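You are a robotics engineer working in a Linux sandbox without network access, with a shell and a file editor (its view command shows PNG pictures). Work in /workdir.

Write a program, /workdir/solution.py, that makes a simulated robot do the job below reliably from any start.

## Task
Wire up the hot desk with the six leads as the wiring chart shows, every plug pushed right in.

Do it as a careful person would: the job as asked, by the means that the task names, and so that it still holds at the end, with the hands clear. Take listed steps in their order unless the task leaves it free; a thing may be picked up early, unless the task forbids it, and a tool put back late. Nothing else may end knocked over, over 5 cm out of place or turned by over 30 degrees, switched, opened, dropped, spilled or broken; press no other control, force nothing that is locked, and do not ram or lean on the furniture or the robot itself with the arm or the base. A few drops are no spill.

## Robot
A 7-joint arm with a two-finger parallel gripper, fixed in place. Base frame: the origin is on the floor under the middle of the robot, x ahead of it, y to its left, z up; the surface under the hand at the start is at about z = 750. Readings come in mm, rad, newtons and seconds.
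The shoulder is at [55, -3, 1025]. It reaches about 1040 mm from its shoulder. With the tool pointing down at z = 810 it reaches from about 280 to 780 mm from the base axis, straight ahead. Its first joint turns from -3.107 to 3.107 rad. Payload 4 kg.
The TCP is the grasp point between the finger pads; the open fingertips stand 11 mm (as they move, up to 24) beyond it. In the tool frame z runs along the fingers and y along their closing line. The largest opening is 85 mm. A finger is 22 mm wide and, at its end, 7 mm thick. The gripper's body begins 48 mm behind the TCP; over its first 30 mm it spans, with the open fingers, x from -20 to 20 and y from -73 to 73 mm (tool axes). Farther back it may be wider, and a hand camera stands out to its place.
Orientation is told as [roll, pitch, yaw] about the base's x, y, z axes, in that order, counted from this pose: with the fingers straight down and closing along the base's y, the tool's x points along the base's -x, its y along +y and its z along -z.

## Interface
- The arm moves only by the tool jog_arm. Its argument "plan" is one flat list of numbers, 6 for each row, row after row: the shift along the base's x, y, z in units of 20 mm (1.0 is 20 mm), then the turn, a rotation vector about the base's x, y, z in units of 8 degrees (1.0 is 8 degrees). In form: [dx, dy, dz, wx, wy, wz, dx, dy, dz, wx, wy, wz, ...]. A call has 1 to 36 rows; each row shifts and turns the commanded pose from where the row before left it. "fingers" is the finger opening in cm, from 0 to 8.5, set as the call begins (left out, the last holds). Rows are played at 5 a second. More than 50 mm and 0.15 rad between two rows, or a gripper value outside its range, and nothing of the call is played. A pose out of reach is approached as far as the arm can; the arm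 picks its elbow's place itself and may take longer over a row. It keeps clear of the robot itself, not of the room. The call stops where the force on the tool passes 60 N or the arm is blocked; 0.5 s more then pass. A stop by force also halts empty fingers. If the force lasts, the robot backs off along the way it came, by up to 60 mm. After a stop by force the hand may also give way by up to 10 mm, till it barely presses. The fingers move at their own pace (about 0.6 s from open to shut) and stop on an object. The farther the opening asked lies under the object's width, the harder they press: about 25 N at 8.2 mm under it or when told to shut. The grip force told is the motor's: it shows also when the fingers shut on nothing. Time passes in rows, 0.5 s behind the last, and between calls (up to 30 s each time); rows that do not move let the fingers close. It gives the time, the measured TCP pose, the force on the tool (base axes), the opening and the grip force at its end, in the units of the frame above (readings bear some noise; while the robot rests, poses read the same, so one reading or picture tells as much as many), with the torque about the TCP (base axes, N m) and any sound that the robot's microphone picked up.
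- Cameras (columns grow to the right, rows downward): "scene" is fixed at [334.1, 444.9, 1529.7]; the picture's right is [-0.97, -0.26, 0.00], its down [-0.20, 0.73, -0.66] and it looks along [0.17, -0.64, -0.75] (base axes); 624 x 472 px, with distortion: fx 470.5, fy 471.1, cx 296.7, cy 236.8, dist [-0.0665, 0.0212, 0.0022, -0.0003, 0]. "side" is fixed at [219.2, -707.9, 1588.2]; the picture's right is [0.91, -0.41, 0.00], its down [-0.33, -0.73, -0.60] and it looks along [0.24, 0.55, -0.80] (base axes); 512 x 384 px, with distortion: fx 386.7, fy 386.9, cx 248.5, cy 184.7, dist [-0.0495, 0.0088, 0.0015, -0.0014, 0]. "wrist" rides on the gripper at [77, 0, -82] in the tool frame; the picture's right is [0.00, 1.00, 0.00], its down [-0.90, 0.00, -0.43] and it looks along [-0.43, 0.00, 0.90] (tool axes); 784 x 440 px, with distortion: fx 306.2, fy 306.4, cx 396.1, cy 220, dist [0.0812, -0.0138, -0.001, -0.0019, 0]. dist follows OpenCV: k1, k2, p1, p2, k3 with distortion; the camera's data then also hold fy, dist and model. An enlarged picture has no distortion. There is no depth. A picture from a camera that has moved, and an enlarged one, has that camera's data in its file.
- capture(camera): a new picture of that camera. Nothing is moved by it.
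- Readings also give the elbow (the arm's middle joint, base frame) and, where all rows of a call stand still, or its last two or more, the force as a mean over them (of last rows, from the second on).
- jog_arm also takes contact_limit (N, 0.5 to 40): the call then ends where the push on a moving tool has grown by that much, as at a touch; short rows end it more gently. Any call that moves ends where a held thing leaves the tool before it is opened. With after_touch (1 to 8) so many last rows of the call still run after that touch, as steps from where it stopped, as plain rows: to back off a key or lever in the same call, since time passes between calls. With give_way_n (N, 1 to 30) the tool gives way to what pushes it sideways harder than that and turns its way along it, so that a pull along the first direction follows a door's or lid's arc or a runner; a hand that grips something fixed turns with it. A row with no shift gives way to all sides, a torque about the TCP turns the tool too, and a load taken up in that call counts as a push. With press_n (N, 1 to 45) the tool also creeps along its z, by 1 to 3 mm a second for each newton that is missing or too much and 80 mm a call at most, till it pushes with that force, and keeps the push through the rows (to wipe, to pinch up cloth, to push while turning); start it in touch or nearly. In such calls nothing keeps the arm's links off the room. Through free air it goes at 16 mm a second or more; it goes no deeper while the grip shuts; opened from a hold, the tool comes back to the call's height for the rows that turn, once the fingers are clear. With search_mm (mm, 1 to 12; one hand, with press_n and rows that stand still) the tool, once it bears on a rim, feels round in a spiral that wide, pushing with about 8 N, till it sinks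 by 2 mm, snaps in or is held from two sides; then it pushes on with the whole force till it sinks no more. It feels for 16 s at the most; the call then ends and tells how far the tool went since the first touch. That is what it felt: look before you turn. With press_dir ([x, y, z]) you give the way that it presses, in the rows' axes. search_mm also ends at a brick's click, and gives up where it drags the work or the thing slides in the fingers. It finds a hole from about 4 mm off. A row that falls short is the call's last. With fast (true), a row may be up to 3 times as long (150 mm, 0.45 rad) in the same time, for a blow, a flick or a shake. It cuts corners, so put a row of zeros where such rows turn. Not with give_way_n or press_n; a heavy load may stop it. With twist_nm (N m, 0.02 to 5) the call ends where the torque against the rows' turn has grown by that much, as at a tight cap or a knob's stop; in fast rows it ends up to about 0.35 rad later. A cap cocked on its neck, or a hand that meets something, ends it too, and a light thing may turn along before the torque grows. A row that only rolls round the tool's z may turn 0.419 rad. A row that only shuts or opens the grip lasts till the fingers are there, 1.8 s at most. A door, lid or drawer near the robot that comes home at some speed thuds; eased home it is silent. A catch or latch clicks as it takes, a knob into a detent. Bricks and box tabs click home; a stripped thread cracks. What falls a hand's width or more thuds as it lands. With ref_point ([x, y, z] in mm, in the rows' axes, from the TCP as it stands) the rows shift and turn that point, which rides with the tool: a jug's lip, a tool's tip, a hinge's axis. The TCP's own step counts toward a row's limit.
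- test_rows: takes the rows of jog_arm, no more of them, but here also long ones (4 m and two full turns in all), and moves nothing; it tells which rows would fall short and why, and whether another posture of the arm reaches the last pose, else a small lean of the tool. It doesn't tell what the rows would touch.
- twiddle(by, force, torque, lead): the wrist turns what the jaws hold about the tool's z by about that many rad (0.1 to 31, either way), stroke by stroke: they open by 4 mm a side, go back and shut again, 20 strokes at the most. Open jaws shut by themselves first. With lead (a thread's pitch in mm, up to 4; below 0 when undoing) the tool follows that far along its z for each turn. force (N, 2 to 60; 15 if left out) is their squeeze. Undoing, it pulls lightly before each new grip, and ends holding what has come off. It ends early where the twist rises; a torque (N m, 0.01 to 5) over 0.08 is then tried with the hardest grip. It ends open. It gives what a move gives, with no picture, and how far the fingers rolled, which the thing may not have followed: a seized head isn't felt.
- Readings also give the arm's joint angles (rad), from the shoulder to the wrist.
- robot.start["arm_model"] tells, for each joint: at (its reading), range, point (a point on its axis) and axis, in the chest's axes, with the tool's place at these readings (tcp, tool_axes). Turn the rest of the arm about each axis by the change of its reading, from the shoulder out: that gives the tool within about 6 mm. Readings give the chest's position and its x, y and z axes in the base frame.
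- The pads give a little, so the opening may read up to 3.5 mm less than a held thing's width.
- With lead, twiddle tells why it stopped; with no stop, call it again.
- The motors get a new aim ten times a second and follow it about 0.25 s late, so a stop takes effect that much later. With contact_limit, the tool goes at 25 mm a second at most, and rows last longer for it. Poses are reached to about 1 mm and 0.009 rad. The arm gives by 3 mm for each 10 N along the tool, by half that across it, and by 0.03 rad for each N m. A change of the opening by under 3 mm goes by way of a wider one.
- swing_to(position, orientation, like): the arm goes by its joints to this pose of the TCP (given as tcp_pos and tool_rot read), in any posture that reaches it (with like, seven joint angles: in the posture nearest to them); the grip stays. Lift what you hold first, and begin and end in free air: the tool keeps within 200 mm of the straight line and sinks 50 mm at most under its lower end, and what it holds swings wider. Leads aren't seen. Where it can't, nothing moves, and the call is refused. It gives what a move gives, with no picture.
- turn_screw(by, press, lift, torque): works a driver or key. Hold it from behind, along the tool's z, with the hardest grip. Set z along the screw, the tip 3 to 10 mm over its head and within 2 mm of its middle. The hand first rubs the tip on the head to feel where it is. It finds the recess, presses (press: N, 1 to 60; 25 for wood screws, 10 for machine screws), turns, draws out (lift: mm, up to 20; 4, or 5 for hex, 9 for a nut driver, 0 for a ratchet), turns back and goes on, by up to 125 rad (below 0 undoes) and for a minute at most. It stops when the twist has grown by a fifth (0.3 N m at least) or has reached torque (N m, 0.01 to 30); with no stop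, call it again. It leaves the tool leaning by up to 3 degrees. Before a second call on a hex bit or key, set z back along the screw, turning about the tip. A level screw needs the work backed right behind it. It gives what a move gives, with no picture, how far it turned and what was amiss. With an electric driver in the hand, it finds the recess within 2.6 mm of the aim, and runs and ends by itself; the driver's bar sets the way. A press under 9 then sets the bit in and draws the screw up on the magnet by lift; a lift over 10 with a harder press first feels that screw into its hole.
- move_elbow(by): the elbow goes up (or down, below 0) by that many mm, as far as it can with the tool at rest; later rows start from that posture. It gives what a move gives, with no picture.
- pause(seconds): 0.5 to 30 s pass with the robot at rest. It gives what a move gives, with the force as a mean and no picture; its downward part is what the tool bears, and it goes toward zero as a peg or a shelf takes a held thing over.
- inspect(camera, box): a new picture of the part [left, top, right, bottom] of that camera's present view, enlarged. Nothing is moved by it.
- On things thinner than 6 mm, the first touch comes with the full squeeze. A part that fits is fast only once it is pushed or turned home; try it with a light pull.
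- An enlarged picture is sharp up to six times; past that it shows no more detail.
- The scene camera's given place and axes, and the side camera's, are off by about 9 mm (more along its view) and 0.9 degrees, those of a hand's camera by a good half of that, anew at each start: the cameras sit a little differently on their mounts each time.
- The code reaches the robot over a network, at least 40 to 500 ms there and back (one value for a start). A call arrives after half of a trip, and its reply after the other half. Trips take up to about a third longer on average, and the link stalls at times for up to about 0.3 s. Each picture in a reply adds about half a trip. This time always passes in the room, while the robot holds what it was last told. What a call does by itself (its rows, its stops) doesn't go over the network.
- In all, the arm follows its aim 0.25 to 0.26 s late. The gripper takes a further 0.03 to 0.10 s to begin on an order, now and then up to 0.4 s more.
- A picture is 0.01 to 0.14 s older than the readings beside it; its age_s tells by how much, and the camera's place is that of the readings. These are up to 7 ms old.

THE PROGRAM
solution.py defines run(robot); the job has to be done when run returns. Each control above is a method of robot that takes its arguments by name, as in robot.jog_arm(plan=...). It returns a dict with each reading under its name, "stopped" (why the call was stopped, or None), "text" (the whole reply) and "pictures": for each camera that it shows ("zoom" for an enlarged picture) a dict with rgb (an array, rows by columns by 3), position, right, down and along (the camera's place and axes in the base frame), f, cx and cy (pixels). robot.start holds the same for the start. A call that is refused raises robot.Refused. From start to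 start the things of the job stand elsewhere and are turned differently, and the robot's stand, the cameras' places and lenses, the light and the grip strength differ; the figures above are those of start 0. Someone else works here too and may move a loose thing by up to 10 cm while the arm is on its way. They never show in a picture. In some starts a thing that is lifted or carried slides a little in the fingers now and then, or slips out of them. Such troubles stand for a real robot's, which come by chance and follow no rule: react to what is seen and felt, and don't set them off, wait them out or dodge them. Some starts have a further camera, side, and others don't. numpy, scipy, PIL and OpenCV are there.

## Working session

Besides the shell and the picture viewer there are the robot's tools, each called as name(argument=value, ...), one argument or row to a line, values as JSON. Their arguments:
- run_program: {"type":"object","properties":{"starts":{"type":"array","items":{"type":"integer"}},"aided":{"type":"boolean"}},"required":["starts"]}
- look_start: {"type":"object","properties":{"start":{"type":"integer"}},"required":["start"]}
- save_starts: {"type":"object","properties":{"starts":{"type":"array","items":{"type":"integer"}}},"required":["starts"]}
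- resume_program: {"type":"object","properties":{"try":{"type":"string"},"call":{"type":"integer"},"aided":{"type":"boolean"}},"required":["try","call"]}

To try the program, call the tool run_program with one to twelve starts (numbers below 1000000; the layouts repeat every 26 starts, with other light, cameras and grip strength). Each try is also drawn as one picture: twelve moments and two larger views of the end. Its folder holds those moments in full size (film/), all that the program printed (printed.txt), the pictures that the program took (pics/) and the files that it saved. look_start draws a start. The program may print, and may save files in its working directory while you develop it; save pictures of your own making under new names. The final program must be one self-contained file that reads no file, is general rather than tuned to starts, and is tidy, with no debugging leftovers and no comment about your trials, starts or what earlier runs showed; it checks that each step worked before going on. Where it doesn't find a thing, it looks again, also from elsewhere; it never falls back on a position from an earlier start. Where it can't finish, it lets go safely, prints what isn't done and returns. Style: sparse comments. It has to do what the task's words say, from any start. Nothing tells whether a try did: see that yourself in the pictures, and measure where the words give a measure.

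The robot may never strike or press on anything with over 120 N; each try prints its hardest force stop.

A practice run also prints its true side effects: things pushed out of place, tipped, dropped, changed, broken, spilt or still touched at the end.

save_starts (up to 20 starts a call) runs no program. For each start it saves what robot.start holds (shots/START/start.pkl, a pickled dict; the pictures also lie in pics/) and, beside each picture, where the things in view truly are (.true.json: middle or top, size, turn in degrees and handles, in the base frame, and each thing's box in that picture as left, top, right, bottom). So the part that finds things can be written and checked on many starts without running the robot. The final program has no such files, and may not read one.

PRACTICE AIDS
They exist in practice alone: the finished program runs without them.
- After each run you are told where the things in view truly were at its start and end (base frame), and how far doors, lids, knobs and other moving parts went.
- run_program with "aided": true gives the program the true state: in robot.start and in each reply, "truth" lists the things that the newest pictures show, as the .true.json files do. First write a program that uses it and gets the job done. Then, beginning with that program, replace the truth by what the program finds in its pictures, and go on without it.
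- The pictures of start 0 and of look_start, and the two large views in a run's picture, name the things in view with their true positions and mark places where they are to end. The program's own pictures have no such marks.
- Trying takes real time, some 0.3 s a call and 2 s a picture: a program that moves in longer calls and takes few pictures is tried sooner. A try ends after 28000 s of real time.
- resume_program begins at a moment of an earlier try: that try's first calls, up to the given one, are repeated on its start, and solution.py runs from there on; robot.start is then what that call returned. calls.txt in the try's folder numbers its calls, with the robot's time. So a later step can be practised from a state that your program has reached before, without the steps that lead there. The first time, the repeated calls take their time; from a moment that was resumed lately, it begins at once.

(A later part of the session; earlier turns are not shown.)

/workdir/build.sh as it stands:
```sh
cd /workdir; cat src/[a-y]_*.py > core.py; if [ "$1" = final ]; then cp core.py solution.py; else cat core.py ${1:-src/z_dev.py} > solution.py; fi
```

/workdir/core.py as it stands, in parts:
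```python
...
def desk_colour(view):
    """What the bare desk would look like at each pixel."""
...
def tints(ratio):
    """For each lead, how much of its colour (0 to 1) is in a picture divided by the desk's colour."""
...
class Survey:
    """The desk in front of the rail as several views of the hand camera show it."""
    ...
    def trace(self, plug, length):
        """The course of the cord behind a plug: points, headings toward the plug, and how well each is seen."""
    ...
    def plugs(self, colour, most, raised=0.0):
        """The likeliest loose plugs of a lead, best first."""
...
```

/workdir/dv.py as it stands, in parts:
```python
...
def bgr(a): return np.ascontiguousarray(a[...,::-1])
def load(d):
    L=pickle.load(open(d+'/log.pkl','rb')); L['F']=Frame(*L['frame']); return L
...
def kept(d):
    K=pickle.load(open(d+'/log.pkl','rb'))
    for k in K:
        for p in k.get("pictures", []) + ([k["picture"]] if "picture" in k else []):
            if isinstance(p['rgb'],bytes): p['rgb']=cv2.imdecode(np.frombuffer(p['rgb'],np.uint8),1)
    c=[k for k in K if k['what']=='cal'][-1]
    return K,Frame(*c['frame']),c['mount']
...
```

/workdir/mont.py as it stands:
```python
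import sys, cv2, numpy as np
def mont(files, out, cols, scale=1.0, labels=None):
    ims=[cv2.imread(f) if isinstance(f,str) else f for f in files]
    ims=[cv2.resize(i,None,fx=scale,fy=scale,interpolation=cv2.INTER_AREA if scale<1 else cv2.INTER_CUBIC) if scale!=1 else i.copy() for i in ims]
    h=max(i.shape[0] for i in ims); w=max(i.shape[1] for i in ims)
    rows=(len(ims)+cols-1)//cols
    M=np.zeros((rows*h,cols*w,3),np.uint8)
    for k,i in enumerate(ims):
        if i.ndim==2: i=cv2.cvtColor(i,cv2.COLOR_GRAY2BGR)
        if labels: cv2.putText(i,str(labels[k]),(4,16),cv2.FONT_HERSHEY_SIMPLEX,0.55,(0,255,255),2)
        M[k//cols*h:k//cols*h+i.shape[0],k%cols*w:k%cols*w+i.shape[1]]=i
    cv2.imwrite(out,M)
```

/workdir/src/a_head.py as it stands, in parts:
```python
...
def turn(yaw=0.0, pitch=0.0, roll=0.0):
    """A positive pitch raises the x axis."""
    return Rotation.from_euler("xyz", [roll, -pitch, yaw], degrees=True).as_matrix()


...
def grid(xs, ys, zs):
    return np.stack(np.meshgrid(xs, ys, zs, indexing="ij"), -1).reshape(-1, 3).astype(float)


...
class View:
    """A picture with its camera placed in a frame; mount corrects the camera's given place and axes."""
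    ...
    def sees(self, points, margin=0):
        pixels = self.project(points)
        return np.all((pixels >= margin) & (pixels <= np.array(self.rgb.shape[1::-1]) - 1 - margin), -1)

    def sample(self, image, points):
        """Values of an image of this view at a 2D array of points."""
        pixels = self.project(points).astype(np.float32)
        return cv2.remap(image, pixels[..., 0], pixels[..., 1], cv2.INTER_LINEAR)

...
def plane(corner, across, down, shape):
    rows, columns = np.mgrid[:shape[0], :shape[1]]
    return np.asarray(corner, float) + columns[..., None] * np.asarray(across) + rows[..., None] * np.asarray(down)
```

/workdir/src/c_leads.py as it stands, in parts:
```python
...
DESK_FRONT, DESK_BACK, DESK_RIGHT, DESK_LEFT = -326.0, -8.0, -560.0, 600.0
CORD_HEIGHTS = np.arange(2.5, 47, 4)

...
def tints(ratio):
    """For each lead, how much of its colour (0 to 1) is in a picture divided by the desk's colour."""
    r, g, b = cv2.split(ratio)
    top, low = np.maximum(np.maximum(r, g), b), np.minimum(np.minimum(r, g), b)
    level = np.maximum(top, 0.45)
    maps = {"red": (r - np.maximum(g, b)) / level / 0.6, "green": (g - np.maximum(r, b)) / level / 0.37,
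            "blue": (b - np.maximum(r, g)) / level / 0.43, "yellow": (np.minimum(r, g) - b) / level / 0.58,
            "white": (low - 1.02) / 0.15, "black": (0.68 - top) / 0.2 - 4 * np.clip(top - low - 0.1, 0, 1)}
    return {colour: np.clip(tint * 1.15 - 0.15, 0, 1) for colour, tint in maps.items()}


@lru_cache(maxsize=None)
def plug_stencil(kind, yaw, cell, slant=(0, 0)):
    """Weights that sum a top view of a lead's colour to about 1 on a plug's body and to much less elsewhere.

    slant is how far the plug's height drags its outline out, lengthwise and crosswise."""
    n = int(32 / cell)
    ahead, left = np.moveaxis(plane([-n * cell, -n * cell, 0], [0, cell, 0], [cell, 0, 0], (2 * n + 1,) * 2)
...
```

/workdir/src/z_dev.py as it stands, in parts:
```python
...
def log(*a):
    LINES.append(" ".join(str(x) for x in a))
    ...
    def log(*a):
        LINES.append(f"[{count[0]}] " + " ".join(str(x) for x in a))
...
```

View /workdir/v/seq.png

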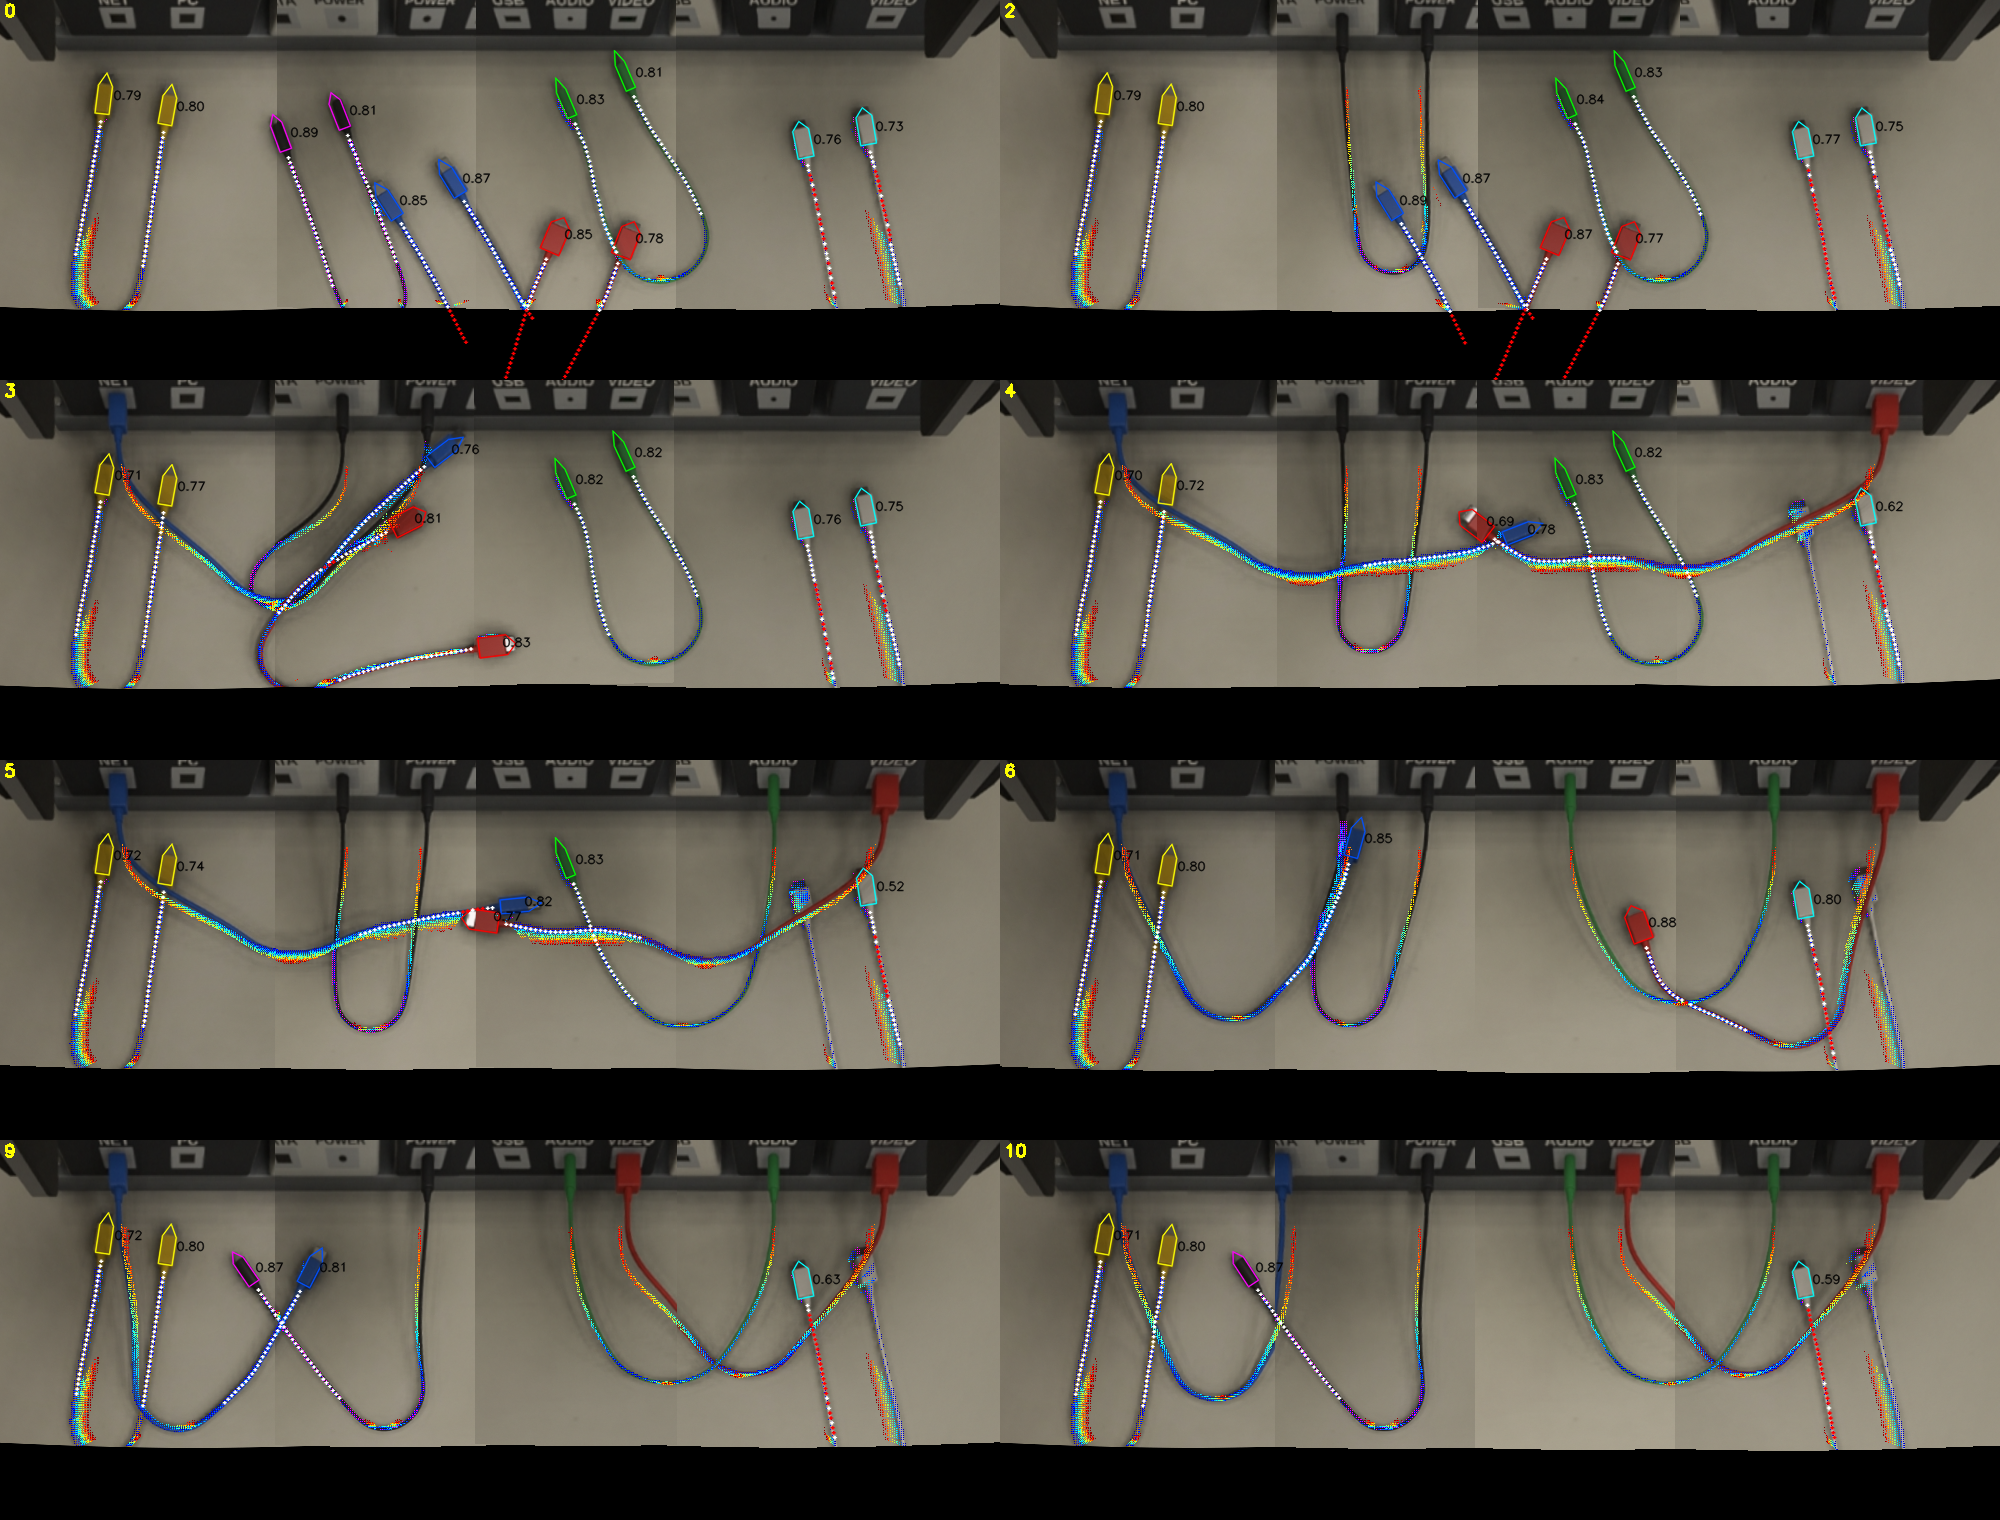

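```bash
cd /workdir; cat > t13.py <<'EOF'
import sys
from dv import *
d,n,x0,x1,y0,y1=sys.argv[1],*map(int,sys.argv[2:7])
K,F,m=kept(d); k=[k for k in K if k['what']=='survey'][n]
views=sorted([View(p,F,m) for p in k['pictures']],key=lambda v:abs(v.eye[1]-(y0+y1)/2))[:2]
P=plane([x0,y0,5],[0,-0.35,0],[-0.35,0,0],(int((x0-x1)/0.35),int((y0-y1)/0.35)))
ims=[]
for v in views:
    r=(v.rgb/desk_colour(v)).astype(np.float32); T=tints(r)
    ims+= [bgr(v.sample(v.rgb,P)), bgr(np.clip((v.sample(r,P)-0.6)*320,0,255).astype(np.uint8))]+[cv2.cvtColor((v.sample(T[c],P)*255).astype(np.uint8),cv2.COLOR_GRAY2BGR) for c in ('white','black')]
mont(ims,'v/a.png',4,1.0,[str(i) for i in range(len(ims))])
EOF
python3 t13.py runs/015_start7 9 -30 -230 -240 -390
```

```text
(no output)
```

View /workdir/v/a.png

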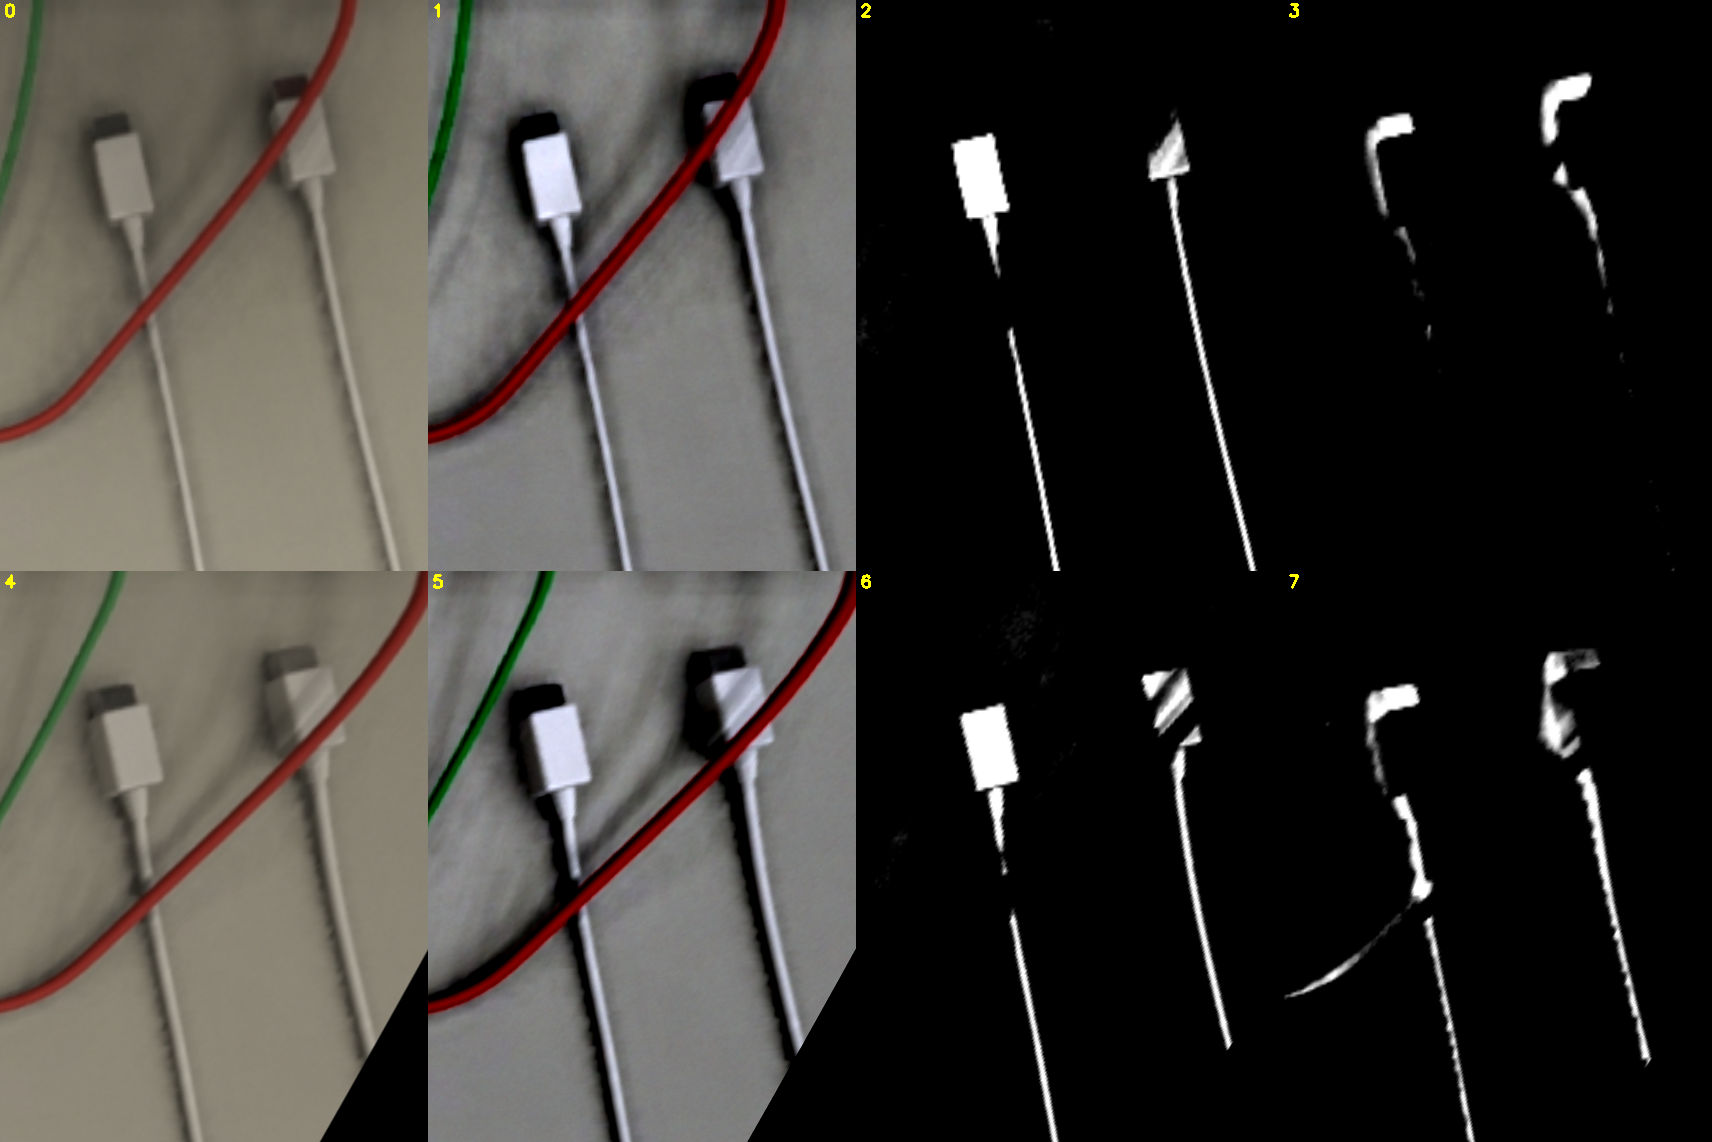

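```bash
cd /workdir; cat > t14.py <<'EOF'
from dv import *
np.set_printoptions(precision=3)
for d in sorted(glob.glob('runs/013_*'))+['runs/015_start0','runs/015_start2','runs/015_start7']:
    if '17' in d: continue
    try:
        if '013' in d:
            L=load(d); views=[View(p,L['F'],L['mount']) for p in L['survey']]
        else:
            K,F,m=kept(d); views=[View(p,F,m) for p in [k for k in K if k['what']=='survey'][0]['pictures']]
    except Exception as e:
        print(d,e,L.keys()); break
    S=Survey(views); R=[(v.rgb/desk_colour(v)).astype(np.float32) for v in views]
    out={}
    for c in ('black','white','green','red'):
        vals=[];body=[]
        for p in S.plugs(c,2)[:2]:
            pts,yaw,s=S.trace(p,90)
            for k in np.argsort([abs(v.eye[1]-p.centre[1]) for v in views])[:2]:
                n=np.c_[-np.sin(np.radians(yaw)),np.cos(np.radians(yaw))]
                P=np.concatenate([pts[4:,None]+n[4:,None]*np.arange(-8,8.1,0.5)[None,:,None],np.full((len(pts)-4,33,1),2.5)],-1)
                ok=views[k].sees(P).all(1)
                if ok.any(): vals+=list(views[k].sample(R[k],P[ok]).max(-1).min(1))
                body.append(views[k].sample(R[k],(p.centre+grid(np.arange(-8,9),np.arange(-3,4),[4])@turn(p.yaw).T)[None])[0].mean(0))
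        out[c]=np.percentile(vals,[5,50,95]); out[c+'b']=np.mean(body,0)
    r=R[1]; bare=r[(np.abs(r.mean(2)-1)<0.1)&(np.ptp(r,axis=2)<0.1)]
    print(d[-8:],'blk',out['black'],'whiteshadow',out['white'],'white body',out['whiteb'],'chroma sd %.3f'%np.log(bare[:,2]/bare[:,0]).std(),'lum sd %.3f'%bare.mean(1).std())
EOF
python3 t14.py
```

```text
_start10 blk [0.149 0.226 0.329] whiteshadow [0.326 0.505 0.697] white body [1.237 1.245 1.302] chroma sd 0.010 lum sd 0.027
_start13 blk [0.089 0.168 0.206] whiteshadow [0.354 0.673 0.721] white body [1.244 1.254 1.321] chroma sd 0.011 lum sd 0.028
_start19 blk [0.151 0.254 0.277] whiteshadow [0.485 0.617 0.812] white body [1.218 1.228 1.292] chroma sd 0.010 lum sd 0.029
_start20 blk [0.123 0.175 0.268] whiteshadow [0.391 0.562 0.758] white body [1.23  1.239 1.3  ] chroma sd 0.010 lum sd 0.027
_start23 blk [0.191 0.265 0.297] whiteshadow [0.474 0.627 0.821] white body [1.245 1.252 1.315] chroma sd 0.010 lum sd 0.027
_start24 blk [0.125 0.235 0.277] whiteshadow [0.406 0.563 0.775] white body [1.209 1.219 1.272] chroma sd 0.010 lum sd 0.027
3_start4 blk [0.157 0.2   0.236] whiteshadow [0.416 0.552 0.819] white body [1.22  1.232 1.298] chroma sd 0.011 lum sd 0.027
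3_start5 blk [0.23  0.256 0.279] whiteshadow [0.458 0.714 0.797] white body [1.223 1.229 1.281] chroma sd 0.009 lum sd 0.027
3_start8 blk [0.184 0.207 0.227] whiteshadow [0.457 0.567 0.798] white body [1.252 1.266 1.328] chroma sd 0.010 lum sd 0.028
5_start0 blk [0.146 0.218 0.254] whiteshadow [0.418 0.588 0.837] white body [1.221 1.231 1.293] chroma sd 0.011 lum sd 0.027
5_start2 blk [0.203 0.25  0.282] whiteshadow [0.434 0.689 0.808] white body [1.218 1.225 1.282] chroma sd 0.010 lum sd 0.027
5_start7 blk [0.141 0.188 0.226] whiteshadow [0.424 0.585 0.77 ] white body [1.227 1.235 1.299] chroma sd 0.011 lum sd 0.028
```

```bash
cd /workdir; python3 - <<'EOF'
s=open('src/c_leads.py').read()
old=s[s.index('    maps = {"red"'):s.index('@lru_cache')]
new='''    maps = {"red": (r - np.maximum(g, b)) / level / 0.6, "green": (g - np.maximum(r, b)) / level / 0.37,
            "blue": (b - np.maximum(r, g)) / level / 0.43, "yellow": (np.minimum(r, g) - b) / level / 0.58,
            "black": (0.6 - top) / 0.22 - 4 * np.clip(top - low - 0.1, 0, 1)}
    # in shade, white is no lighter than the desk but still a little bluer
    bluish = np.minimum((cv2.GaussianBlur(maps["blue"], (0, 0), 0.7) - 0.025) / 0.055, (low - 0.75) / 0.15)
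    bluish[cv2.dilate(maps["blue"], np.ones((9, 9))) > 0.3] = 0
    maps["white"] = cv2.dilate(np.maximum((low - 1.03) / 0.15, bluish), np.ones((2, 2)), anchor=(0, 0))
    maps["white"] = np.maximum((low - 1.03) / 0.15, bluish)
    return {colour: np.clip(tint * 1.15 - 0.15, 0, 1) for colour, tint in maps.items()}


'''
s=s.replace(old,new)
s=s.replace('''    maps["white"] = cv2.dilate(np.maximum((low - 1.03) / 0.15, bluish), np.ones((2, 2)), anchor=(0, 0))\n''','')
s=s.replace("CORD_HEIGHTS = np.arange(2.5, 47, 4)","CORD_HEIGHTS = np.arange(3, 47, 3.5)")
open('src/c_leads.py','w').write(s)
EOF
bash build.sh; python3 t13.py runs/015_start7 9 -30 -230 -240 -390; cp v/a.png v/b.png;  python3 t13.py runs/015_start7 0 -30 -230 200 50; python3 t12.py runs/015_start7 "[0,2,3,4,5,6,9,10]"; python3 t12.py runs/015_start2; python3 -c "
import cv2,numpy as np
a,b=cv2.imread('v/a.png'),cv2.imread('v/b.png'); cv2.imwrite('v/a.png',cv2.resize(np.hstack([a,b]),None,fx=0.5,fy=0.5,interpolation=cv2.INTER_AREA))"
```

```text
0  black:0.0,0.0[0.86,0.85] blue:0.0,0.0[0.88,0.87][0.4] yellow:0.0,0.0[0.84,0.83][0.39,0.39] white:0.0,0.0[0.83,0.82] green:0.0,0.0[0.82,0.81][0.42] red:0.0,0.0[0.86,0.79] [0.7 4.2 1.2 0.1]
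2  black:1.0w,1.0w[] blue:0.0,0.0[0.89,0.87][0.4] yellow:0.0,0.0[0.84,0.83][0.39,0.38] white:0.0,0.0[0.84,0.84] green:0.0,0.0[0.83,0.83][0.46,0.45] red:0.0,0.0[0.87,0.8] [0.5 2.7 1.  0.1]
3  black:1.0w,1.0w[] blue:1.0w,0.0[0.77][0.44,0.35] yellow:0.0,0.0[0.82,0.75][0.4,0.39] white:0.0,0.0[0.84,0.84] green:0.0,0.0[0.83,0.82] red:0.0,0.0[0.83,0.83] [0.5 2.7 1.  0.1]
4  black:1.0w,1.0w[] blue:1.0w,0.0[0.78][0.4,0.35] yellow:0.0,0.0[0.75,0.75][0.4,0.39] white:0.0,0.0[0.78,0.55] green:0.0,0.0[0.83,0.82][0.4] red:0.0,1.0w[0.67] [0.5 2.8 1.  0.2]
5  black:1.0w,1.0w[] blue:1.0w,0.0[0.82][0.39,0.34] yellow:0.0,0.0[0.77,0.75][0.39] white:0.0,0.0[0.72,0.63] green:0.0,1.0w[0.83] red:0.0,1.0w[0.77] [0.5 2.6 1.  0.1]
6  black:1.0w,1.0w[] blue:1.0w,0.0[0.83][0.44,0.38] yellow:0.0,0.0[0.85,0.74][0.39,0.21] white:0.0,0.0[0.84,0.6] green:0.9w,1.0w[] red:0.0,1.0w[0.89] [0.6 2.8 1.1 0.2]
9  black:0.0w,1.0w[0.82] blue:1.0w,0.0[0.81][0.37,0.36] yellow:0.0,0.0[0.85,0.74][0.39] white:0.0,0.0[0.85,0.59] green:1.0w,0.9w[] red:1.0w,1.0w[] [0.6 2.2 0.7 0.1]
10  black:0.0w,1.0w[0.83] blue:1.0w,1.0w[] yellow:0.0,0.0[0.85,0.74][0.42,0.39] white:0.0,0.0[0.85,0.6] green:0.9w,0.9w[] red:1.0w,1.0w[] [0.7 2.2 0.6 0.1]
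0  black:0.0,0.0[0.79,0.78] blue:0.0,0.0[0.87,0.87][0.45,0.45] yellow:0.0,0.0[0.86,0.83] white:0.0,0.0[0.83,0.81] green:0.0,0.0[0.8,0.8] red:0.0,0.0[0.89,0.89] [0.7 4.1 2.  0.1]
1  black:0.0,1.0w[0.82] blue:0.0,0.0[0.86,0.8][0.25,0.25] yellow:0.0,0.0[0.87,0.84] white:0.0,0.0[0.82,0.81] green:0.0,0.0[0.8,0.8] red:0.0,0.0[0.89,0.89] [0.6 3.3 1.5 0.1]
2  black:1.0w,1.0w[] blue:0.0,0.0[0.86,0.85][0.45,0.43] yellow:0.0,0.0[0.87,0.83] white:0.0,0.0[0.82,0.8] green:0.0,0.0[0.8,0.72] red:0.0,0.0[0.89,0.89] [0.7 3.9 1.8 0.2]
3  black:1.0w,1.0w[] blue:0.0,0.0[0.86,0.84][0.43,0.41] yellow:0.0,0.0[0.87,0.84] white:0.0,0.0[0.82,np.float64(0.24)] green:0.0,0.0[0.81,0.74] red:0.0,1.0w[0.88] [0.6 3.2 1.5 0.1]
4  black:1.0w,1.0w[] blue:0.0,0.0[0.87,0.86][0.44,0.25] yellow:0.0,0.0[0.87,0.84] white:0.0,0.0[0.83,0.43] green:0.0,0.0[0.79,0.73] red:1.0w,1.0w[] [0.5 2.7 1.  0.1]
5  black:1.0w,1.0w[] blue:0.0,0.0[0.87,0.86][0.27,0.26] yellow:0.0,1.0w[0.75][0.37,0.36] white:0.0,0.0[0.81,0.41] green:0.0,0.0[0.8,0.73][0.45] red:1.0w,1.0w[] [0.5 2.2 0.7 0.1]
6  black:1.0w,1.0w[] blue:0.0,0.0[0.86,0.72][0.44,0.43] yellow:1.0w,1.0w[] white:0.0,0.0[0.82,0.44] green:0.0,0.0[0.79,0.72] red:1.0w,1.0w[] [0.6 2.3 0.6 0.1]
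7  black:1.0w,1.0w[] blue:0.0,0.0[0.85,0.71][0.4] yellow:1.0w,1.0w[] white:0.0,0.0[0.81,0.42] green:0.0,0.0[0.79,0.73] red:1.0w,1.0w[] [0.5 1.4 0.6 0.1]
```

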